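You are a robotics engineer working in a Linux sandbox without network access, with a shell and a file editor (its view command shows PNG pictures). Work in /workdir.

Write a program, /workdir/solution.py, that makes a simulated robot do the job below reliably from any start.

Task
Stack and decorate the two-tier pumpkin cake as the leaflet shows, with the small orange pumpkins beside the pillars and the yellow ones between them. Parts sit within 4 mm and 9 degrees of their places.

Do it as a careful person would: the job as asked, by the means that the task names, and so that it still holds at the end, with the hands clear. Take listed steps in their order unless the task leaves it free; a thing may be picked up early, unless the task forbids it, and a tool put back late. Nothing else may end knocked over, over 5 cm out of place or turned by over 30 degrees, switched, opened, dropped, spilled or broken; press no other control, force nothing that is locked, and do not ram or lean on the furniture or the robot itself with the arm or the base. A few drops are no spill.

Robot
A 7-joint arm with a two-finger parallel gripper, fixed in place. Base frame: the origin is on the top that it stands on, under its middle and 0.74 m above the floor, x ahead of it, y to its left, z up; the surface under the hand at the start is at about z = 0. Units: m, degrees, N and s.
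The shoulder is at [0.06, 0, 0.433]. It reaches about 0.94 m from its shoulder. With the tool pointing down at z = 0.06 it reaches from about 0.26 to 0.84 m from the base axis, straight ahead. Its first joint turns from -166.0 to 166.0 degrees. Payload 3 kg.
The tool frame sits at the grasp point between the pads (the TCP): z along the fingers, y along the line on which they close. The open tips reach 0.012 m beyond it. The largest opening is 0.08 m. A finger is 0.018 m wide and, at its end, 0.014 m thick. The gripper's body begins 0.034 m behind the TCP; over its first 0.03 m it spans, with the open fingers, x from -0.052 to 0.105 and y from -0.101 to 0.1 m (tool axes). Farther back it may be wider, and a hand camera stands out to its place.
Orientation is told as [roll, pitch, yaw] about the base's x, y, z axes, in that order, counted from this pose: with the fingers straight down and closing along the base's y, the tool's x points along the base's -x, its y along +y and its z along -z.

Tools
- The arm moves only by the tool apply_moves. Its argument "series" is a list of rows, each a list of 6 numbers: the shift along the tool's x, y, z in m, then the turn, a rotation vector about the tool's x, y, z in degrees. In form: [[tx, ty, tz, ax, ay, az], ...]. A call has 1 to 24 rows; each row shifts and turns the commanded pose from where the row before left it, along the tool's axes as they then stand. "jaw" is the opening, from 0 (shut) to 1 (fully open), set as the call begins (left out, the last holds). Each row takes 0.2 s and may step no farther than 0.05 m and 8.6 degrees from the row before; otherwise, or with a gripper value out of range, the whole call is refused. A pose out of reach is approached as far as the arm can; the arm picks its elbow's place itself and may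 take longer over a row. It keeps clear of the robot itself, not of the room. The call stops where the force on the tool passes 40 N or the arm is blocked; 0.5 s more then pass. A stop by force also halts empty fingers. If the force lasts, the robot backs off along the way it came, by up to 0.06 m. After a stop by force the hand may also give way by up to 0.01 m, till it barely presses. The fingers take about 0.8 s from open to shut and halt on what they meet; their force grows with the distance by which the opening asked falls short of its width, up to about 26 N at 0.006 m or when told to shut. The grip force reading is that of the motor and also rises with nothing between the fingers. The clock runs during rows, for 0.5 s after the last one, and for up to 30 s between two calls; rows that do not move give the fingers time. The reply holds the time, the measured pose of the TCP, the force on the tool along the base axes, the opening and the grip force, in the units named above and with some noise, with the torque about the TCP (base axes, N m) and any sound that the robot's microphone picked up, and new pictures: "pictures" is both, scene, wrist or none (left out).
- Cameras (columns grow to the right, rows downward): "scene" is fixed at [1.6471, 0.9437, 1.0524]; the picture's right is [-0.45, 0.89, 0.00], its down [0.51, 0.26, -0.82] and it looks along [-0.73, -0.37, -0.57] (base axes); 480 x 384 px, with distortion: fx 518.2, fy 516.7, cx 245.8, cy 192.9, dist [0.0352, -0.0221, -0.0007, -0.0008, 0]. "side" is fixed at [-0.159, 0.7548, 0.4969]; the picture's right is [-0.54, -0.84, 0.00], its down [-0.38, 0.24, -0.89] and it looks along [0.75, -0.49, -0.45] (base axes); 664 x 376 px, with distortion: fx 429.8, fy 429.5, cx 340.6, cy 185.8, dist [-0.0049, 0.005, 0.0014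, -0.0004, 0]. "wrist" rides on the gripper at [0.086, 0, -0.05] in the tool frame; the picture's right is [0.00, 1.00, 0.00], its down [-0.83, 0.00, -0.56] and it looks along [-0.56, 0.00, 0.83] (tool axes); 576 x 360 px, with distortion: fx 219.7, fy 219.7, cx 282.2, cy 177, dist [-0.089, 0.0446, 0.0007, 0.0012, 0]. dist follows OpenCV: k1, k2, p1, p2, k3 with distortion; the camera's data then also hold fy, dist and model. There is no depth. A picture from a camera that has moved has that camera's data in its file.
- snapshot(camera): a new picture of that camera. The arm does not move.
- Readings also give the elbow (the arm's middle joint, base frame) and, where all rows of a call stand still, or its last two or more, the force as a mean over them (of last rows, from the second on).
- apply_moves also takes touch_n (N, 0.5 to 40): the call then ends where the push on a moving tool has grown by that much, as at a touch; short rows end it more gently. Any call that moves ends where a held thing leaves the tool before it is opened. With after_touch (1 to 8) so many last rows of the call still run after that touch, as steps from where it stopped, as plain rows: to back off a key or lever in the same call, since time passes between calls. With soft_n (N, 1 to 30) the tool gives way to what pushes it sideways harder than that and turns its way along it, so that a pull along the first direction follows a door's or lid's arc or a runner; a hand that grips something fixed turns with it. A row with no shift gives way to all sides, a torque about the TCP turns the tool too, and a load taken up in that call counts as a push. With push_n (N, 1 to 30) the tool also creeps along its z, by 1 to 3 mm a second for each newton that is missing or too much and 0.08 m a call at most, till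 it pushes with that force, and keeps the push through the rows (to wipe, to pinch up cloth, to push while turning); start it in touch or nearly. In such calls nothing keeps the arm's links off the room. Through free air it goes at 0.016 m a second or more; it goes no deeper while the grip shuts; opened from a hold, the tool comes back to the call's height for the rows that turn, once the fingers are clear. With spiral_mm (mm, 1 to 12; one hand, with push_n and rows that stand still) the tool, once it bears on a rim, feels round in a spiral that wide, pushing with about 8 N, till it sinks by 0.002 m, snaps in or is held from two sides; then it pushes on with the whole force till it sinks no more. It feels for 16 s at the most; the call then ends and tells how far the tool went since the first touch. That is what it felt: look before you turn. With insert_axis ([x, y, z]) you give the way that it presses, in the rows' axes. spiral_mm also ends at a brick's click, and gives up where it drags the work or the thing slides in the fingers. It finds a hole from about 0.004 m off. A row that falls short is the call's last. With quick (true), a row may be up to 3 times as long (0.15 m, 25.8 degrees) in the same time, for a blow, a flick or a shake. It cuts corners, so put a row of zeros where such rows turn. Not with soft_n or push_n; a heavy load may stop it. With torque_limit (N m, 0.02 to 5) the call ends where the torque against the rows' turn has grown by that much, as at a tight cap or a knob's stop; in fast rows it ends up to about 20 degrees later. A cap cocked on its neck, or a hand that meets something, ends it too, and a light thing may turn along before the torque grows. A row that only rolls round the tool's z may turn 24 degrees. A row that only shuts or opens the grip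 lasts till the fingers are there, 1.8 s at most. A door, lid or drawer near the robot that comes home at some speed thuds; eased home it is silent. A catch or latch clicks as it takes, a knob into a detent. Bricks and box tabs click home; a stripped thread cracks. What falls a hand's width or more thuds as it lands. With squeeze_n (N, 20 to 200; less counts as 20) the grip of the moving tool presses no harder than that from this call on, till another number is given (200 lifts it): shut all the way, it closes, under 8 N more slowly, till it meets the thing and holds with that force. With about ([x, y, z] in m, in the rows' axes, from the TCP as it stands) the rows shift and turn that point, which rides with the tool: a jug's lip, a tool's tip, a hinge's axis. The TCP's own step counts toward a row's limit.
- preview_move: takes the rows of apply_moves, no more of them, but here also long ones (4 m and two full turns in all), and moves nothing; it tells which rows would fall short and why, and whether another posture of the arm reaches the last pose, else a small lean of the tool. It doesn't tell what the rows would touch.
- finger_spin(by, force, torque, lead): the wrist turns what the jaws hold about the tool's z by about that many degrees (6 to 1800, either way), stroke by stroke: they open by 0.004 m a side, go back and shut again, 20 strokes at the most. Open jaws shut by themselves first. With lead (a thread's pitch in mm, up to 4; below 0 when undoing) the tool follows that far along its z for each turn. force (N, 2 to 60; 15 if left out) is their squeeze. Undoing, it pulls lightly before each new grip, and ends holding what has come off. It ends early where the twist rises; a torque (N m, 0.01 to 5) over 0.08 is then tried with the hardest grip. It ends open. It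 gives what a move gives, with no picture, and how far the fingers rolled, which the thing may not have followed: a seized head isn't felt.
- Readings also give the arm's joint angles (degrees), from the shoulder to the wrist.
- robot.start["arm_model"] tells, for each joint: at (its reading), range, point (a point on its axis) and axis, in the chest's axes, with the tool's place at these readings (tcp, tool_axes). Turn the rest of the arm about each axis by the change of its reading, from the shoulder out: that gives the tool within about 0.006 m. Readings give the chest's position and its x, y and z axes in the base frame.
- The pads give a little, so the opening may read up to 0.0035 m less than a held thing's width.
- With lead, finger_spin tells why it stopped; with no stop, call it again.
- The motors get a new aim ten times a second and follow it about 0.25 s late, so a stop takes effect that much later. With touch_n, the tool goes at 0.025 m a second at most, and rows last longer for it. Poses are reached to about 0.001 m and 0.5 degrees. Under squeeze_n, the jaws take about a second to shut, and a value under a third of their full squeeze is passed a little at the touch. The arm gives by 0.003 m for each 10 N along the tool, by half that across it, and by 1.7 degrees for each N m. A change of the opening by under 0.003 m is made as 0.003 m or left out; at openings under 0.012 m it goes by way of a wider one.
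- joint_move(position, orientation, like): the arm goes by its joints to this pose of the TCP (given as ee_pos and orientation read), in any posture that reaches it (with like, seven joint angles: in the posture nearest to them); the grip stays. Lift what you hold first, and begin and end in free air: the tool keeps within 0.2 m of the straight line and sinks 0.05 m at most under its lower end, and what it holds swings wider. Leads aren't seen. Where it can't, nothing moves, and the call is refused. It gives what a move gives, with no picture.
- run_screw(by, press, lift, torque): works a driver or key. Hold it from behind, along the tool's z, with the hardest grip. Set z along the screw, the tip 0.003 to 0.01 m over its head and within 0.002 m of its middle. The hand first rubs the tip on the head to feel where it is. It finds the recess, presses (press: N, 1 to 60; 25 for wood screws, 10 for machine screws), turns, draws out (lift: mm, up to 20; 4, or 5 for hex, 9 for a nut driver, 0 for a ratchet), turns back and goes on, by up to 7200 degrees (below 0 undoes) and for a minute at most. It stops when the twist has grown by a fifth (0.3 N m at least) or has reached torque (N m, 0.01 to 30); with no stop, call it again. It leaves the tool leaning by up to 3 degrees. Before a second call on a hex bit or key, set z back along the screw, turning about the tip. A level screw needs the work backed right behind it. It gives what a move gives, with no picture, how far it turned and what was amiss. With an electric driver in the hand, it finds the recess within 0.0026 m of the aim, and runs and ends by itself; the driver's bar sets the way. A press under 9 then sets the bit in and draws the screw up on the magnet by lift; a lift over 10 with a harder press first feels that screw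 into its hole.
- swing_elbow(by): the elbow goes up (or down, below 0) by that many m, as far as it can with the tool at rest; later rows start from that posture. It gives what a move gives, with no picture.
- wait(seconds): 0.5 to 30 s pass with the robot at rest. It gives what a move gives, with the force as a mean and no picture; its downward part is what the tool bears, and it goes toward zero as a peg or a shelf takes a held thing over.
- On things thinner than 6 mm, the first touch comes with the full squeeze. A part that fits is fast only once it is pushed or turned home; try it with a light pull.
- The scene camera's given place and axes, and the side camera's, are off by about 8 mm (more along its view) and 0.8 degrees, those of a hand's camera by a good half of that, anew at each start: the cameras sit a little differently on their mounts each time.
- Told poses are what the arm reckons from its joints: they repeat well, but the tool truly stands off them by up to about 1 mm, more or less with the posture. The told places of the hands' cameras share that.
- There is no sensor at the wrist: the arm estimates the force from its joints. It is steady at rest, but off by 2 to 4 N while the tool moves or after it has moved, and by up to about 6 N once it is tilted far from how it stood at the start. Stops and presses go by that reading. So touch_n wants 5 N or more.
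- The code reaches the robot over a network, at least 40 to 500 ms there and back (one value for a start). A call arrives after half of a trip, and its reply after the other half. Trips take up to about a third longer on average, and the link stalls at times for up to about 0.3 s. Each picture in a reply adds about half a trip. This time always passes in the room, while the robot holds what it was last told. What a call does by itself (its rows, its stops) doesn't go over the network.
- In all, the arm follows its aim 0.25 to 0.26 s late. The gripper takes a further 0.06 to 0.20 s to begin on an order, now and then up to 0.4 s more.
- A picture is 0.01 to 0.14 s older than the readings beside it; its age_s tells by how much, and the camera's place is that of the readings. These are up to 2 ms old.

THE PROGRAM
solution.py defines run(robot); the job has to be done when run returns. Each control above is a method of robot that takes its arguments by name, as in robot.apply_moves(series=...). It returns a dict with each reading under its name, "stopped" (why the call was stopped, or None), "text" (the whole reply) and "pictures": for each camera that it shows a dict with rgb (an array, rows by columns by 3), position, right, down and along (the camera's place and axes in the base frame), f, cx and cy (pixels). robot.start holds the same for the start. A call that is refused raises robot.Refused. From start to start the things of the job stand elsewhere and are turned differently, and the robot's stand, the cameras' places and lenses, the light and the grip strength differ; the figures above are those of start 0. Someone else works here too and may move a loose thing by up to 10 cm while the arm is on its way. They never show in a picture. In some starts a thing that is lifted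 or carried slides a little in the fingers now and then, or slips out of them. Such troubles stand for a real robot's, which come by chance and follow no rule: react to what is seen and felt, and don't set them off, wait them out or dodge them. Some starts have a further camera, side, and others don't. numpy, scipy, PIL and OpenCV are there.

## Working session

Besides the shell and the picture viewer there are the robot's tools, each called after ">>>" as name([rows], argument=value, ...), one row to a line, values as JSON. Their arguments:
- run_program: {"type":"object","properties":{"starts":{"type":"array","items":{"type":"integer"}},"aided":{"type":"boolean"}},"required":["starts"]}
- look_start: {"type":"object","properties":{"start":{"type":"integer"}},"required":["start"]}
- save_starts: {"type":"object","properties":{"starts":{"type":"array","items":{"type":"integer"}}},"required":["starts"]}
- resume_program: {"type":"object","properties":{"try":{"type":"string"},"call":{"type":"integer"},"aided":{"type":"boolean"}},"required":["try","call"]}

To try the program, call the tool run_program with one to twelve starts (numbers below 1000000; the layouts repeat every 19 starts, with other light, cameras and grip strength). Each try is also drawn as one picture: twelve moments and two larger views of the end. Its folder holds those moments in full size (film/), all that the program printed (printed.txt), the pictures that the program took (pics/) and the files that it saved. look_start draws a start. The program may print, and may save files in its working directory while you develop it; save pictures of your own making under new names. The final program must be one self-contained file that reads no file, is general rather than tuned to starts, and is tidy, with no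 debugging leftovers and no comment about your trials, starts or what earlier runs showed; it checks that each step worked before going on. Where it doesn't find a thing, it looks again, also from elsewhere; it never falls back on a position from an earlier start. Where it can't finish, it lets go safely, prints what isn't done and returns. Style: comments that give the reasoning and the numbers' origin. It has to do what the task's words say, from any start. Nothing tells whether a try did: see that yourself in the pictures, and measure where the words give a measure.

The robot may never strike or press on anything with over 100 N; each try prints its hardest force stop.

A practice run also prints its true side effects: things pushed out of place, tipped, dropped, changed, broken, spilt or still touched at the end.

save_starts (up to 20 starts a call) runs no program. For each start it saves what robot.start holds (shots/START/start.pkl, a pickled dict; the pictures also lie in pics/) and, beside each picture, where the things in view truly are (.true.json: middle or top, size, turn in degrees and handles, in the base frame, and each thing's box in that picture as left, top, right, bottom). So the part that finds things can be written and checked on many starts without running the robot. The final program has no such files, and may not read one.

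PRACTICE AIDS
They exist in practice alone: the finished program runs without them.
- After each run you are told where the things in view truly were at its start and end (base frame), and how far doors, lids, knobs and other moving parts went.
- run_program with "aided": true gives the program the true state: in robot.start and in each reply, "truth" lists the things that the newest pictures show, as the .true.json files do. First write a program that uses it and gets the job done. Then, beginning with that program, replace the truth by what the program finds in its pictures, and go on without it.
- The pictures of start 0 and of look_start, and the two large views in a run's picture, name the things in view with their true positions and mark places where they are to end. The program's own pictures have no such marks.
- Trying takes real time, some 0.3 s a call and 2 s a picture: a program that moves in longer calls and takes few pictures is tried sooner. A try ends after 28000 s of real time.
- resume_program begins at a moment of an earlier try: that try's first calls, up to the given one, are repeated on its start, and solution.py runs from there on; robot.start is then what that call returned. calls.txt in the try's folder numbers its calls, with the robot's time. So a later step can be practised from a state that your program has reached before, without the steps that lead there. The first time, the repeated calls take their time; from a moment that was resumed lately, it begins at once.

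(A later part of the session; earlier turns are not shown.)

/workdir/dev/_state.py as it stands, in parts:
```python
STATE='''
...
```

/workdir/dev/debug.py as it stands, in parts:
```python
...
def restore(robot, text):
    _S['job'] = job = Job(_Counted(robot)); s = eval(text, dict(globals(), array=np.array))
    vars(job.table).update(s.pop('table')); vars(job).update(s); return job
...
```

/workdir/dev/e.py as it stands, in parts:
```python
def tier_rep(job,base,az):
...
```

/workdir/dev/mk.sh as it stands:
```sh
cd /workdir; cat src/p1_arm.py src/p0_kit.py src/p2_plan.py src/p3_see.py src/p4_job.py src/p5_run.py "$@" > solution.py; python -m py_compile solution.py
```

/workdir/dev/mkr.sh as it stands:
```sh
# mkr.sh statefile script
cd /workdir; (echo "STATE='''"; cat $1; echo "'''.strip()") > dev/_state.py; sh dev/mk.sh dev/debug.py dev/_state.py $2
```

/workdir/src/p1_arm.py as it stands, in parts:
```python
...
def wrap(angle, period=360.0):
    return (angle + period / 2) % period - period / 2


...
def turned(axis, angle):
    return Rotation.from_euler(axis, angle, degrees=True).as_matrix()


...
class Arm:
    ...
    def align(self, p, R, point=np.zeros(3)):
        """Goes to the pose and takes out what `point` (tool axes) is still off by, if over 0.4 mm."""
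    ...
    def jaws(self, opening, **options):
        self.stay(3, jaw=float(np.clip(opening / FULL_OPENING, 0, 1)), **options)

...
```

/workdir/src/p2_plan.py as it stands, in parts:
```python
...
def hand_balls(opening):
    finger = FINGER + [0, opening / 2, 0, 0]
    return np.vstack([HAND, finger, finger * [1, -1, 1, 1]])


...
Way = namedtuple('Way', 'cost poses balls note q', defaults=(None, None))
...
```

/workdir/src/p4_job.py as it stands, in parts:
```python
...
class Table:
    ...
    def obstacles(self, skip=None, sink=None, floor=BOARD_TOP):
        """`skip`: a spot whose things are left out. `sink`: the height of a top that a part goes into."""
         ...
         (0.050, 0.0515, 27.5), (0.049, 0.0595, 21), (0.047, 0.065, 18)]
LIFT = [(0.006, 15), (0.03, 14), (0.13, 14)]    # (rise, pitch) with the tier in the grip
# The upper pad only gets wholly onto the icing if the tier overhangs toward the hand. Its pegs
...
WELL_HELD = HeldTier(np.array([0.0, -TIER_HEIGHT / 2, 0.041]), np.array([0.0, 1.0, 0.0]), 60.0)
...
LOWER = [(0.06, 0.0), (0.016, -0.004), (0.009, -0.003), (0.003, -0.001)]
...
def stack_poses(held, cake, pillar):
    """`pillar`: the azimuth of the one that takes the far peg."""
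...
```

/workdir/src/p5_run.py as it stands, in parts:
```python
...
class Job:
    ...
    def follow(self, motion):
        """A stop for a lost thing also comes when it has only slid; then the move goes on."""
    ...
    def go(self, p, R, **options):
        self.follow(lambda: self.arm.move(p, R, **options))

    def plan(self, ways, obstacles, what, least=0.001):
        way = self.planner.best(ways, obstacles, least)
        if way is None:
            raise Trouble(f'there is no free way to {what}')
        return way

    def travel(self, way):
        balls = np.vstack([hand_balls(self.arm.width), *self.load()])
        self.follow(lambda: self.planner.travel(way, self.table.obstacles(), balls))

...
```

>>> resume_program(try="092_start2", call=239, aided=true)

```text
start 2: the program ran to its end; ended at 909 s after 328 calls; force stops 0; side effects: none; picture: runs/123_start2/film.png
truly, at the start (base frame, m): cake pillar middle [0.682, 0.393, 0.07], turned 175.0 degrees; cake pillar middle [0.747, 0.386, 0.07], turned 175.0 degrees; cake pillar middle [0.812, 0.38, 0.07], turned 175.0 degrees; small sugar pumpkin middle [0.234, 0.394, 0.036], turned -177.0 degrees; small sugar pumpkin middle [0.169, 0.39, 0.036], turned -177.0 degrees; small sugar pumpkin middle [0.173, 0.325, 0.036], turned -177.0 degrees; small sugar pumpkin middle [0.238, 0.329, 0.036], turned -177.0 degrees; small sugar pumpkin middle [0.104, 0.386, 0.036], turned -177.0 degrees; small sugar pumpkin middle [0.108, 0.322, 0.036], turned -177.0 degrees; small cake tier middle [0.733, 0.237, 0.073], turned 175.0 degrees; large sugar pumpkin middle [0.218, 0.233, 0.041], turned -177.0 degrees; cinnamon stick middle [0.134, 0.228, 0.032], turned -177.0 degrees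; cake leaflet middle [0.403, -0.033, 0.133], turned 173.0 degrees; large cake tier middle [0.465, 0.255, 0.039], turned -180.0 degrees
truly, at the end (base frame, m): cake pillar middle [0.504, 0.277, 0.07], turned -146.0 degrees; cake pillar middle [0.426, 0.277, 0.07], turned -95.0 degrees; cake pillar middle [0.466, 0.21, 0.07], turned -95.0 degrees; small sugar pumpkin middle [0.535, 0.295, 0.08], turned 108.0 degrees; small sugar pumpkin middle [0.465, 0.335, 0.08], turned -167.0 degrees; small sugar pumpkin middle [0.465, 0.174, 0.08], turned -12.0 degrees; small sugar pumpkin middle [0.394, 0.214, 0.08], turned 154.0 degrees; small sugar pumpkin middle [0.394, 0.296, 0.08], turned -136.0 degrees; small sugar pumpkin middle [0.535, 0.215, 0.08], turned 34.0 degrees; small cake tier middle [0.738, 0.241, 0.073], turned 170.0 degrees; large sugar pumpkin middle [0.218, 0.233, 0.041], turned -177.0 degrees; cinnamon stick middle [0.134, 0.228, 0.032], turned -177.0 degrees; tier board middle [0.737, 0.272, 0.026], turned 175.0 degrees; large cake tier middle [0.465, 0.255, 0.039], turned 180.0 degrees; cake leaflet middle [0.403, -0.033, 0.133], turned 173.0 degrees
(44, 63.5, 20, 200) over 6.7 1.7 45.6/6.0 45.6/5.7 45.6/5.4   out -0.3 tilt 20.6 roll 0.4 yaw 172 p 20.0 rel [ -0.7 -26.7  40.7] 45.6/6.0 sq 0.17
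(44, 63.5, 20, 20) over 6.9 3.6 45.2/5.4 45.2/5.5 45.2/5.1   out -2.5 tilt 21.8 roll 0.1 yaw 171 p 19.8 rel [  0.2 -27.7  42.7] 45.2/5.4 sq 0.18
(44, 63.5, 20, 200) over 6.9 1.8 45.6/5.9 45.6/5.0 45.6/5.4   out -0.6 tilt 21.0 roll 0.1 yaw 172 p 20.3 rel [  0.1 -26.8  39.8] 45.6/5.4 sq 0.17
(44, 63.5, 20, 20) over 6.3 3.1 44.9/6.0 44.9/6.8 44.9/6.7   out -1.4 tilt 20.8 roll 0.3 yaw 171 p 20.1 rel [ -0.7 -27.   41.3] 44.9/6.4 sq 0.18
(44, 63.5, 20, 200) over 6.9 1.6 45.6/5.6 45.6/5.1 45.6/5.9   out -0.2 tilt 20.9 roll 0.3 yaw 170 p 20.2 rel [  0.5 -27.   40.5] 45.6/5.6 sq 0.17
(44, 63.5, 20, 20) over 7.8 3.0 45.2/5.6 45.2/6.2 45.2/5.7   out -1.1 tilt 21.2 roll 0.2 yaw 170 p 20.2 rel [  0.2 -27.2  41.6] 45.2/5.9 sq 0.18
(44, 62, 22, 200) over 7.1 1.7 45.2/4.6 45.2/4.8 45.2/5.0   out -0.5 tilt 20.7 roll -0.0 yaw 170 p 21.7 rel [  0.4 -25.7  39.6] 45.2/4.2 sq 0.18
(44, 62, 22, 200) over 7.9 1.7 45.6/4.6 45.2/4.6 45.2/5.0   out -0.1 tilt 20.6 roll -0.0 yaw 169 p 21.8 rel [ -0.1 -25.6  39.3] 45.2/4.9 sq 0.18
(44, 62, 22, 200) over 7.7 1.8 45.6/5.5 45.6/5.2 45.6/5.3   out -0.8 tilt 20.1 roll 0.0 yaw 169 p 21.9 rel [  1.  -25.4  39.7] 45.2/4.8 sq 0.18
```

```bash
cd /workdir; sed -i 's/^def run(robot): trials.*/def run(robot): trials(robot,close,[(43.5,62.5,21,200)]*6)/' dev/e.py; sed -i 's/^LIFT = \[(0.006, 15), (0.03, 14), (0.13, 14)\]/LIFT = [(0.008, 17), (0.03, 14), (0.13, 14)]/' src/p4_job.py
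sh dev/mkr.sh runs/092_start11/state248_take_tier.txt dev/e.py
```

```text
(no output)
```

>>> resume_program(try="092_start11", call=248, aided=true)

```text
start 11: the program ran to its end; ended at 708 s after 116 calls; force stops 0; side effects: cake upper broken; picture: runs/124_start11/film.png
truly, at the start (base frame, m): cake pillar middle [0.687, 0.38, 0.07], turned -169.0 degrees; cake pillar middle [0.751, 0.393, 0.07], turned -169.0 degrees; cake pillar middle [0.814, 0.406, 0.07], turned -169.0 degrees; small sugar pumpkin middle [0.223, 0.401, 0.036], turned -174.0 degrees; small sugar pumpkin middle [0.158, 0.394, 0.036], turned -174.0 degrees; small sugar pumpkin middle [0.165, 0.329, 0.036], turned -174.0 degrees; small sugar pumpkin middle [0.23, 0.336, 0.036], turned -174.0 degrees; small sugar pumpkin middle [0.093, 0.387, 0.036], turned -174.0 degrees; small sugar pumpkin middle [0.1, 0.322, 0.036], turned -174.0 degrees; small cake tier middle [0.781, 0.246, 0.073], turned -169.0 degrees; large sugar pumpkin middle [0.215, 0.239, 0.041], turned -174.0 degrees; cinnamon stick middle [0.13, 0.23, 0.032], turned -174.0 degrees; large cake tier middle [0.465, 0.255, 0.039], turned -180.0 degrees; cake leaflet middle [0.449, -0.026, 0.133], turned 178.0 degrees
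truly, at the end (base frame, m): cake pillar middle [0.465, 0.21, 0.07], turned -46.0 degrees; cake pillar middle [0.505, 0.278, 0.07], turned -113.0 degrees; cake pillar middle [0.426, 0.278, 0.07], turned -121.0 degrees; small sugar pumpkin middle [0.465, 0.174, 0.08], turned 6.0 degrees; small sugar pumpkin middle [0.536, 0.214, 0.08], turned 81.0 degrees; small sugar pumpkin middle [0.394, 0.295, 0.08], turned 172.0 degrees; small sugar pumpkin middle [0.465, 0.336, 0.08], turned -164.0 degrees; small sugar pumpkin middle [0.536, 0.295, 0.08], turned 147.0 degrees; small sugar pumpkin middle [0.394, 0.214, 0.08], turned 66.0 degrees; small cake tier middle [0.774, 0.241, 0.07], turned -171.0 degrees; large sugar pumpkin middle [0.215, 0.239, 0.041], turned -174.0 degrees; cinnamon stick middle [0.13, 0.23, 0.032], turned -174.0 degrees; tier board middle [0.774, 0.281, 0.026], turned -169.0 degrees; large cake tier middle [0.465, 0.255, 0.039], turned -180.0 degrees; cake leaflet middle [0.449, -0.026, 0.133], turned 178.0 degrees
(43.5, 62.5, 21, 200) over 9.0 1.8 43.2/7.1S 43.2/7.1 43.2/6.9   out 2.9 tilt 21.4 roll -0.0 yaw -171 p 21.2 rel [ -0.3 -27.2  37.8] 43.2/7.3 sq 0.21
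    43.6/8.0 43.6/8.2 43.6/8.1 43.6/8.0  out -1.6 tilt 14.5 roll 0.2 yaw -170 p 14.2 rel [ -0.1 -27.2  37.7] 43.6/8.1 sq 0.21
(43.5, 62.5, 21, 200) over 7.8 1.7 43.8/0.8S 43.6/2.6S 43.6/2.8   out 0.1 tilt 21.4 roll 0.6 yaw -171 p 20.9 rel [  0.1 -27.7  40.4] 43.6/2.2 sq 0.21
    44.0/4.0 44.0/4.4 44.2/4.2 44.2/4.4  out 0.3 tilt 28.2 roll -0.1 yaw -173 p 14.0 rel [ -0.3 -35.6  38.5] 44.2/4.5 sq 0.24
```

```bash
cd /workdir; cut -c1-130 runs/124_start11/log.txt; awk '($1>=24&&$1<=39)||($1>=64&&$1<=78)' runs/124_start11/all.txt | sed 's/\[[^]]*\] \[[^]]*\] \[/[/' | cut -c1-100
```

```text
  473 c3 measure_tier [ 0.4 -0.2  0. ] 101.4 ([0.781, 0.246, 0.073], -169.0, 0)
  502 c14 measure_tier [-7.1 -5.6  0. ] 101.4 ([0.773, 0.241, 0.073], -169.0, 0)
  525 c26    STOP apply_moves stopped in row 3: the held thing left the tool; the commanded pose is  [4.4, 2.1, 1.8]
  564 c47 measure_tier [-0.3  0.   0. ] 101.4 ([0.78, 0.246, 0.073], -170.0, 0)
  589 c58 measure_tier [-5.2 -5.8  0. ] 101.4 ([0.775, 0.241, 0.073], -169.0, 0)
  612 c70    STOP apply_moves stopped in row 2: the held thing left the tool; the commanded pose is  [6.2, 2.1, 1.6]
  614 c71    STOP apply_moves stopped in row 1: the held thing left the tool; the commanded pose is  [6.3, 2.3, 1.1]
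  628 c80    STOP apply_moves stopped in row 3: the held thing left the tool; the commanded pose is  [6.0, 1.8, 2.1]
  651 c92 measure_tier [13.6  8.8  0. ] 101.4 ([0.793, 0.254, 0.07], -171.0, 0)
  672 c101 measure_tier [-2.7 -2.3  0. ] 101.4 ([0.776, 0.243, 0.07], -172.0, 0)
  695 c111 measure_tier [-4.7 -4.7  0. ] 101.4 ([0.774, 0.241, 0.07], -171.0, 0)
24 apply 7  523.8 [6.9, 1.7, 1.1] 0.08 0.5 
25 apply 2  525.2 [5.8, 1.7, -0.9] 0.08 0.5 
26 apply 3 jaw 0.0435 527.0 [4.4, 2.1, 1.8] 0.0432 7.1 stopped in row 3: the held thing left th
27 apply 1  528.1 [4.1, 1.7, 2.1] 0.0432 7.1 
28 apply 1  529.2 [4.3, 1.8, 2.0] 0.0432 6.9 
29 apply 1  530.4 [4.4, 1.9, 2.0] 0.0432 7.3 
30 apply 3  532.2 [6.0, 2.7, -1.4] 0.0436 8.0 
31 apply 6  534.3 [6.6, 2.0, -1.6] 0.0436 8.2 
32 apply 5  536.3 [6.8, 2.0, -1.6] 0.0436 8.1 
33 apply 5  538.2 [6.8, 2.0, -1.6] 0.0436 8.0 
34 apply 1  539.4 [6.7, 2.1, -1.5] 0.0436 8.1 
35 apply 5  541.6 [6.1, 2.5, -0.9] 0.0436 7.8 
36 apply 3  543.4 [5.2, 2.0, -1.0] 0.0436 8.2 
37 apply 3 jaw 0.0800 545.3 [5.4, 2.1, 1.2] 0.0796 0.5 
38 apply 1  546.4 [6.3, 2.6, 0.9] 0.0796 0.9 
39 apply 4  548.2 [5.3, 1.2, 1.6] 0.0796 0.7 
64 apply 6  603.6 [4.6, -0.1, 1.4] 0.08 0.1 
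65 apply 3  605.2 [4.4, 0.8, 1.6] 0.08 0.0 
66 apply 2  606.5 [6.0, 1.0, 1.6] 0.08 0.0 
67 apply 3  608.2 [5.6, 2.0, 0.9] 0.08 0.0 
68 apply 7  610.6 [6.9, 2.5, 0.1] 0.08 0.0 
69 apply 2  612.0 [5.7, 2.5, 0.1] 0.08 0.1 
70 apply 3 jaw 0.0435 613.7 [6.2, 2.1, 1.6] 0.0438 0.8 stopped in row 2: the held thing left th
71 apply 1  614.7 [6.3, 2.3, 1.1] 0.0436 2.6 stopped in row 1: the held thing left th
72 apply 1  615.8 [6.5, 2.5, 0.9] 0.0436 2.8 
73 apply 1  617.0 [6.4, 2.5, 0.8] 0.0436 2.2 
74 apply 3  618.9 [6.3, 2.9, -1.8] 0.044 4.0 
75 apply 6  621.1 [6.3, 1.9, -0.9] 0.044 4.4 
76 apply 5  623.1 [6.2, 1.2, -1.4] 0.0442 4.2 
77 apply 5  625.0 [6.3, 1.3, -1.6] 0.0442 4.4 
78 apply 1  626.1 [6.3, 1.2, -1.5] 0.0442 4.5 
```

```bash
cd /workdir; ls runs/092_start11/state2[89]*; cat >> dev/e3.py <<'EOF'
def bench(robot):
    job=restore(robot,STATE); arm=job.arm; table=job.table
    base=[table.cake.middle]; rep=tier_rep(job,base,0); job.check_hold=lambda: None
    def st(): return '%.1f/%.1f%s'%(arm.width*1e3,arm.squeeze,'S'+arm.reply['stopped'][15] if arm.reply['stopped'] else '')
    pillar=min(table.cake.yaw+np.array([0,120,240]),key=lambda a:abs(wrap(a-150)))
    P=stack_poses(WELL_HELD._replace(middle=np.array([0,-0.028,0.040]),axis=turned('x',3)@[0,1,0]),table.cake,pillar)
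    def enter():
        arm.jaws(0.08); job.travel(job.plan([Way(0,[P[-1]],[hand_balls(0.08)])],table.obstacles(),'x'))
        job.go(*P[-2]); job.follow(lambda: arm.align(*P[-3]))
        for i in range(len(P)-4,len(LOWER)-2,-1): job.go(*P[i],step=0.003,turn=1.5)
    def call(rows,**k):
        t=arm.reply['clock']; arm.reply=job.robot.apply_moves(series=rows,**k); return '%.1f:'%(arm.reply['clock']-t)+st()
    return job,arm,P,rep,st,enter,call
EOF
cat dev/e3.py > dev/e.py; cat >> dev/e.py <<'EOF'
def run(robot):
    job,arm,P,rep,st,enter,call=bench(robot); Z=[0.0]*6
    print('plain',call([Z]),call([Z]))
    for row in ([0,0.002,0,0,0,0],[0,0.004,0,0,0,0],[0,0.006,0,0,0,0],[0,0.011,0,0,0,0],[0,0,0,1,0,0],[0,0,0,3,0,0],Z):
        print(row,call([row],jaw=0.1),call([Z]),call([[-x for x in row]],jaw=1.0),call([Z]))
EOF
sh dev/mkr.sh runs/092_start11/state292_add_part.txt dev/e.py
```

```text
runs/092_start11/state292_add_part.txt
```

>>> resume_program(try="092_start11", call=292, aided=true)

```text
start 11: the program ran to its end; ended at 600 s after 30 calls; force stops 0; side effects: none; picture: runs/125_start11/film.png
truly, at the start (base frame, m): cake pillar middle [0.687, 0.38, 0.07], turned -169.0 degrees; cake pillar middle [0.751, 0.393, 0.07], turned -169.0 degrees; cake pillar middle [0.814, 0.406, 0.07], turned -169.0 degrees; small sugar pumpkin middle [0.223, 0.401, 0.036], turned -174.0 degrees; small sugar pumpkin middle [0.158, 0.394, 0.036], turned -174.0 degrees; small sugar pumpkin middle [0.165, 0.329, 0.036], turned -174.0 degrees; small sugar pumpkin middle [0.23, 0.336, 0.036], turned -174.0 degrees; small sugar pumpkin middle [0.093, 0.387, 0.036], turned -174.0 degrees; small sugar pumpkin middle [0.1, 0.322, 0.036],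 turned -174.0 degrees; small cake tier middle [0.781, 0.246, 0.073], turned -169.0 degrees; large sugar pumpkin middle [0.215, 0.239, 0.041], turned -174.0 degrees; cinnamon stick middle [0.13, 0.23, 0.032], turned -174.0 degrees; large cake tier middle [0.465, 0.255, 0.039], turned -180.0 degrees; cake leaflet middle [0.449, -0.026, 0.133], turned 178.0 degrees
truly, at the end (base frame, m): cake pillar middle [0.465, 0.21, 0.07], turned -47.0 degrees; cake pillar middle [0.505, 0.278, 0.07], turned -113.0 degrees; cake pillar middle [0.426, 0.278, 0.07], turned -118.0 degrees; small sugar pumpkin middle [0.465, 0.174, 0.08], turned 6.0 degrees; small sugar pumpkin middle [0.536, 0.214, 0.08], turned 81.0 degrees; small sugar pumpkin middle [0.394, 0.295, 0.08], turned 172.0 degrees; small sugar pumpkin middle [0.465, 0.336, 0.08], turned -164.0 degrees; small sugar pumpkin middle [0.536, 0.295, 0.08], turned 147.0 degrees; small sugar pumpkin middle [0.394, 0.214, 0.08], turned 66.0 degrees; small cake tier middle [0.466, 0.256, 0.148], turned 179.0 degrees; large sugar pumpkin middle [0.215, 0.239, 0.041], turned -174.0 degrees; cinnamon stick middle [0.13, 0.23, 0.032], turned -174.0 degrees; large cake tier middle [0.465, 0.255, 0.039], turned -180.0 degrees; decoration board middle [0.17, 0.285, 0.017], turned -174.0 degrees; cake leaflet middle [0.449, -0.026, 0.133], turned 178.0 degrees; tier board middle [0.774, 0.281, 0.026], turned -169.0 degrees
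plain 1.1:80.0/0.1 1.2:80.0/0.0
[0, 0.002, 0, 0, 0, 0] 1.7:8.4/0.0 1.1:8.4/0.0 1.7:80.0/0.0 1.2:80.0/0.1
[0, 0.004, 0, 0, 0, 0] 1.6:8.6/0.0 1.2:8.6/0.0 1.6:79.6/0.0 1.1:79.6/0.1
[0, 0.006, 0, 0, 0, 0] 1.8:7.6/0.0 1.2:7.6/0.0 1.7:79.6/0.1 1.2:79.6/0.0
[0, 0.011, 0, 0, 0, 0] 1.6:8.0/0.1 1.1:8.0/0.1 1.7:79.6/0.0 1.1:79.6/0.1
[0, 0, 0, 1, 0, 0] 1.6:7.8/0.1 1.2:7.8/0.0 1.6:80.0/0.1 1.2:80.0/0.1
[0, 0, 0, 3, 0, 0] 1.6:7.0/0.0 1.2:7.0/0.0 1.6:80.0/0.1 1.2:80.0/0.1
[0.0, 0.0, 0.0, 0.0, 0.0, 0.0] 1.9:8.0/0.1 1.2:8.0/0.0 1.9:79.6/0.0 1.2:79.6/0.0
```

```bash
cd /workdir; ls; wc -l src/*.py; ls dev; cat dev/mk.sh dev/mkr.sh
```

```text
__pycache__
dev
pics
runs
shots
solution.py
src
src_sandwich
start0
   51 src/p0_kit.py
  188 src/p1_arm.py
  175 src/p2_plan.py
  430 src/p3_see.py
  236 src/p4_job.py
  452 src/p5_run.py
 1532 total
_state.py
a.png
all_scene.png
all_side.png
all_wrist.png
b.png
ba.py
base.py
body.py
c.png
data.py
debug.py
e.py
e0.py
e1.py
e2.py
e3.py
ed.py
flat.py
job_truth.py
lay.py
lib.py
lib0.py
mk.sh
mkr.sh
mont.py
mounts.pkl
offl.py
ov.py
p4_pinch.py
plan0.py
pr.sh
reach.py
rect.py
ser.py
show.py
sq.py
t.py
t2.py
tier_t.py
w.py
cd /workdir; cat src/p1_arm.py src/p0_kit.py src/p2_plan.py src/p3_see.py src/p4_job.py src/p5_run.py "$@" > solution.py; python -m py_compile solution.py
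# mkr.sh statefile script
cd /workdir; (echo "STATE='''"; cat $1; echo "'''.strip()") > dev/_state.py; sh dev/mk.sh dev/debug.py dev/_state.py $2
```

```bash
cd /workdir; cat src/p1_arm.py src/p0_kit.py
```

```text
"""Stacks and decorates the two-tier pumpkin cake, in the leaflet's order.

Lengths are in m, angles in degrees, forces in N; places are in the base frame, table at z = 0.
Sizes of the kit and of the hand are fixed; every place is found anew in the pictures.
"""
import itertools
from collections import namedtuple

import cv2
import numpy as np
from scipy.ndimage import gaussian_filter1d, map_coordinates
from scipy.optimize import least_squares
from scipy.spatial.transform import Rotation

UP = np.array([0.0, 0.0, 1.0])
FINGERS_DOWN = np.diag([-1.0, 1.0, -1.0])   # the tool's axes at orientation [0, 0, 0]
FULL_OPENING = 0.08


class Trouble(Exception):
    """A step did not work; the caller looks again and retries, or gives up."""


# ---------------------------------------------------------------------------------- geometry

def heading(azimuth):
    return np.array([np.cos(np.radians(azimuth)), np.sin(np.radians(azimuth)), 0.0])


def azimuth_of(v):
    return np.degrees(np.arctan2(v[1], v[0]))


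def wrap(angle, period=360.0):
    return (angle + period / 2) % period - period / 2


def at_height(point, z):
    return np.array([point[0], point[1], z])


def apart(a, b):
    """Distance seen from above."""
    return np.hypot(a[0] - b[0], a[1] - b[1])


def unit(v):
    return v / np.linalg.norm(v, axis=-1, keepdims=True)


def turned(axis, angle):
    return Rotation.from_euler(axis, angle, degrees=True).as_matrix()


def leaning(yaw, lean):
    """Tool axes with level jaws and the fingers tipped by `lean` from straight down toward `yaw`."""
    return turned('z', yaw) @ turned('y', -lean) @ FINGERS_DOWN


def sideways(azimuth, pitch):
    """Tool axes with one finger above the other, coming from `azimuth`, `pitch` below level."""
    out, s, c = heading(azimuth), np.sin(np.radians(pitch)), np.cos(np.radians(pitch))
    y, z = c * UP - s * out, -c * out - s * UP
    return np.stack([np.cross(y, z), y, z], axis=1)


# --------------------------------------------------------------------------------------- arm

class Kinematics:
    """The arm as robot.start describes it; used to pick postures and to check their paths."""

    def __init__(self, start):
        model, axes = start['arm_model'], np.array(start['chest axes']).T
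        origin = np.array(start['chest position'])
        self.q0 = np.array(model['at'])
        self.low, self.high = np.array(model['range']).T
        self.points = np.array(model['point']) @ axes.T + origin
        self.axes = unit(np.array(model['axis']) @ axes.T)
        self.tcp = axes @ model['tcp'] + origin
        self.tool = Rotation.from_matrix(axes @ np.array(model['tool_axes']).T).as_matrix()

    def forward(self, q):
        """The tool's place and axes, and each joint's point and axis."""
        turns = Rotation.from_rotvec(self.axes * np.radians(q - self.q0)[:, None]).as_matrix()
        R, shift = np.eye(3), np.zeros(3)
        points, axes = np.empty((7, 3)), np.empty((7, 3))
        for i in range(7):
            points[i], axes[i] = R @ self.points[i] + shift, R @ self.axes[i]
            R = R @ turns[i]
            shift = points[i] - R @ self.points[i]
        return R @ self.tcp + shift, R @ self.tool, points, axes

    def inverse(self, p, R, seed):
        """Damped least squares; the spare joint keeps the elbow up and the joints off their ends."""
        q = np.array(seed, float)
        for i in range(60):
            place, tool, points, axes = self.forward(q)
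            error = np.r_[p - place, 0.3 * Rotation.from_matrix(R @ tool.T).as_rotvec()]
            if i > 14 and np.linalg.norm(error) < 2e-4:
                return q
            jacobian = np.vstack([np.cross(axes, place - points).T, 0.3 * axes.T])
            inverse = jacobian.T @ np.linalg.inv(jacobian @ jacobian.T + 1e-4 * np.eye(6))
            wish = 0.5 * (np.exp((self.low - q) / 8) - np.exp((q - self.high) / 8))
            wish[2] -= 0.8 * np.radians(q[2])
            change = inverse @ error + (i < 14) * (wish - inverse @ (jacobian @ wish))
            change *= min(1.0, 0.3 / (np.abs(change).max() + 1e-9))
            q = np.clip(q + np.degrees(change), self.low + 1, self.high - 1)
        return None

    def seeds(self, p, R):
        """First guesses: the arm turned toward the point, the wrist straight or bent either way."""
        toward = azimuth_of(p - self.points[0])
        if abs(R[2, 1]) > 0.7:
            left = np.sign(wrap(azimuth_of(R[:, 2]) - toward))
            return [np.array([toward - 10 * left, 50, 0, 100, 90 * left, 60, -90 + 35 * left])]
        roll = (toward - azimuth_of(R[:, 1]) + 90 + 225) % 360 - 225
        return [np.array([toward, 20, 0, 125, 0, 45, roll])]

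    def margin(self, q):
        return min((q - self.low).min(), (self.high - q).min())


class Arm:
    """The robot's calls, with poses in the base frame."""

    def __init__(self, robot):
        self.robot, self.reply = robot, robot.start
        self.aim = self.p, self.R       # the commanded pose, from which the rows count
        self.trim = np.zeros(3)         # what has to be added to an aim for the tool to get there

    p = property(lambda self: np.array(self.reply['ee_pos']))
    R = property(lambda self: turned('xyz', self.reply['orientation']) @ FINGERS_DOWN)
    q = property(lambda self: np.array(self.reply['joint angles']))
    force = property(lambda self: np.array(self.reply['contact_force']))
    width = property(lambda self: self.reply['grip_width'])
    squeeze = property(lambda self: self.reply['grip_force'])

    def _rows(self, p, R, step, turn):
        p0, R0 = self.aim
        spin = Rotation.from_matrix(R0.T @ R).as_rotvec()
        count = max(1, int(np.ceil(max(np.linalg.norm(p - p0) / step,
                                       np.degrees(np.linalg.norm(spin)) / turn))))
        frames = [R0 @ Rotation.from_rotvec(spin * i / count).as_matrix() for i in range(count)]
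        return [np.r_[frame.T @ (p - p0) / count, np.degrees(spin) / count].tolist() for frame in frames]

    def move(self, p, R, step=0.02, turn=6.0, rest=0, **options):
        """Goes straight to the pose, `step` per 0.2 s; returns why it was stopped, or None."""
        rows = self._rows(p + self.trim, R, step, turn) + [[0.0] * 6] * rest
        for first in range(0, len(rows), 24):
            self.reply = self.robot.apply_moves(series=rows[first:first + 24], **options)
            if self.reply['stopped']:
                self.aim, self.trim = (self.p, self.R), np.zeros(3)
                return self.reply['stopped']
        self.aim = p + self.trim, R
        return None

    def align(self, p, R, point=np.zeros(3)):
        """Goes to the pose and takes out what `point` (tool axes) is still off by, if over 0.4 mm."""
        stopped = self.move(p, R, step=0.006)
        for _ in range(2):
            error = p + R @ point - (self.p + self.R @ point)
            if stopped or np.linalg.norm(error) < 0.0004:
                break
            self.trim = self.trim + np.clip(error, -0.005, 0.005)
            stopped = self.move(p, R)
        return stopped

    def swing(self, p, R, q):
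        """Goes by the joints to the pose, in the posture nearest to q."""
        angles = Rotation.from_matrix(R @ FINGERS_DOWN).as_euler('xyz', degrees=True)
        self.reply = self.robot.joint_move(position=p.tolist(), orientation=angles.tolist(), like=q.tolist())
        self.aim = (self.p, self.R) if self.reply['stopped'] else (p, R)
        self.trim = np.zeros(3)
        return self.reply['stopped']

    def stay(self, rows=1, **options):
        self.reply = self.robot.apply_moves(series=[[0.0] * 6] * rows, **options)
        if self.reply['stopped']:
            self.aim, self.trim = (self.p, self.R), np.zeros(3)

    def jaws(self, opening, **options):
        self.stay(3, jaw=float(np.clip(opening / FULL_OPENING, 0, 1)), **options)

    def picture(self):
        """A still row first: a picture is up to 0.14 s older than the pose that comes with it."""
        self.stay(pictures='wrist')
        return self.reply['pictures']['wrist']


# ----------------------------------------------------------------------------------- the kit

BOARD_TOP = 0.012
CAKE_TOP, CAKE_RADIUS = 0.078, 0.103                  # the large tier, with its piped edge
PILLAR_RING, PUMPKIN_RING = 0.045, 0.081              # the circles that its holes lie on
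PILLAR_HOLE, PICK_HOLE, PILLAR_MOUTH, STICK_HOLE = 0.0082, 0.0029, 0.005, 0.0045    # radii
PILLAR_TOP = 0.127
PEDESTAL_TOP, PEDESTAL_RADIUS = 0.052, 0.03
PLATE_RADIUS, PLATE_THICKNESS, PEG_LENGTH = 0.068, 0.004, 0.012
TIER_RADIUS, TIER_HEIGHT = 0.047, 0.054               # the small tier, from the plate's underside
TIER_TOP = PILLAR_TOP + TIER_HEIGHT
SPONGE_HEIGHTS = (0.013, 0.024, 0.026, 0.028, 0.030, 0.042, 0.044)
CREAM_EDGES = ((0.016, 1), (0.0214, -1), (0.0333, 1), (0.0387, -1))     # height; +1: the cream is above
TIER_BOARD = ((-0.115, -0.1), (0.185, 0.1))           # corners, from the pedestal, x toward the pillars
LEAFLET_SIZE, LEAFLET_LEAN, LEAFLET_TOP = np.array([0.42, 0.308]), 30.5, 0.27    # the tallest thing

# A part that stands upright in a holder and goes upright into a hole. foot, top, holder (its rim)
# and grip (the TCP) are heights while it is in the holder; `sunk` is how deep it goes into its hole.
# The grip is as high as still holds well, so that the finger tips stay off the icing. Leans: pillars
# stand at the edge of the reach, so the fingers point outward; for pumpkins the hand leans away
# from the pillars and the camera looks down on the hole; the stick stands close under the robot's
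# plate and is taken almost from the side, with the pads' front half (`short`).
Kind = namedtuple('Kind', 'name radius foot top holder grip short sunk opening leans')
PILLAR = Kind('pillar', 0.008, 0.012, 0.127, 0.027, 0.118, 0.0, 0.066, 0.036, (15, 25, 35))
ORANGE = Kind('orange pumpkin', 0.0125, 0.014, 0.058, 0.034, 0.0505, 0.0, 0.020, 0.040, (-15, -22))
YELLOW = ORANGE._replace(name='yellow pumpkin')
LARGE = Kind('large pumpkin', 0.022, 0.014, 0.068, 0.034, 0.056, 0.0, 0.020, 0.060, (-15, -25, -35))
STICK = Kind('cinnamon stick', 0.004, 0.012, 0.052, 0.027, 0.0435, 0.004, 0.014, 0.020, (-40, -48, -55, -62))

# A hole in the large tier: the part that it takes, its circle and its azimuth from a pillar's hole.
Place = namedtuple('Place', 'kind ring angle')
PLACES = [Place(kind, ring, angle + offset)
          for kind, ring, offset in ((PILLAR, PILLAR_RING, 0), (ORANGE, PUMPKIN_RING, 0), (YELLOW, PUMPKIN_RING, 60))
          for angle in (0, 120, 240)]
TOPPINGS = [Place(LARGE, 0, 0), Place(STICK, 0, 0)]     # on the small tier, one in the other

Pose = namedtuple('Pose', 'middle yaw')


def seated_top(kind, height):
    """The height of a part's top when it stands in a hole whose rim is at `height`."""
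    return height - kind.sunk + kind.top - kind.foot


class Disc(Pose):
    """The large tier; yaw is the azimuth of a pillar's hole."""

    def hole(self, place):
        return at_height(self.middle + place.ring * heading(self.yaw + place.angle), CAKE_TOP)
```

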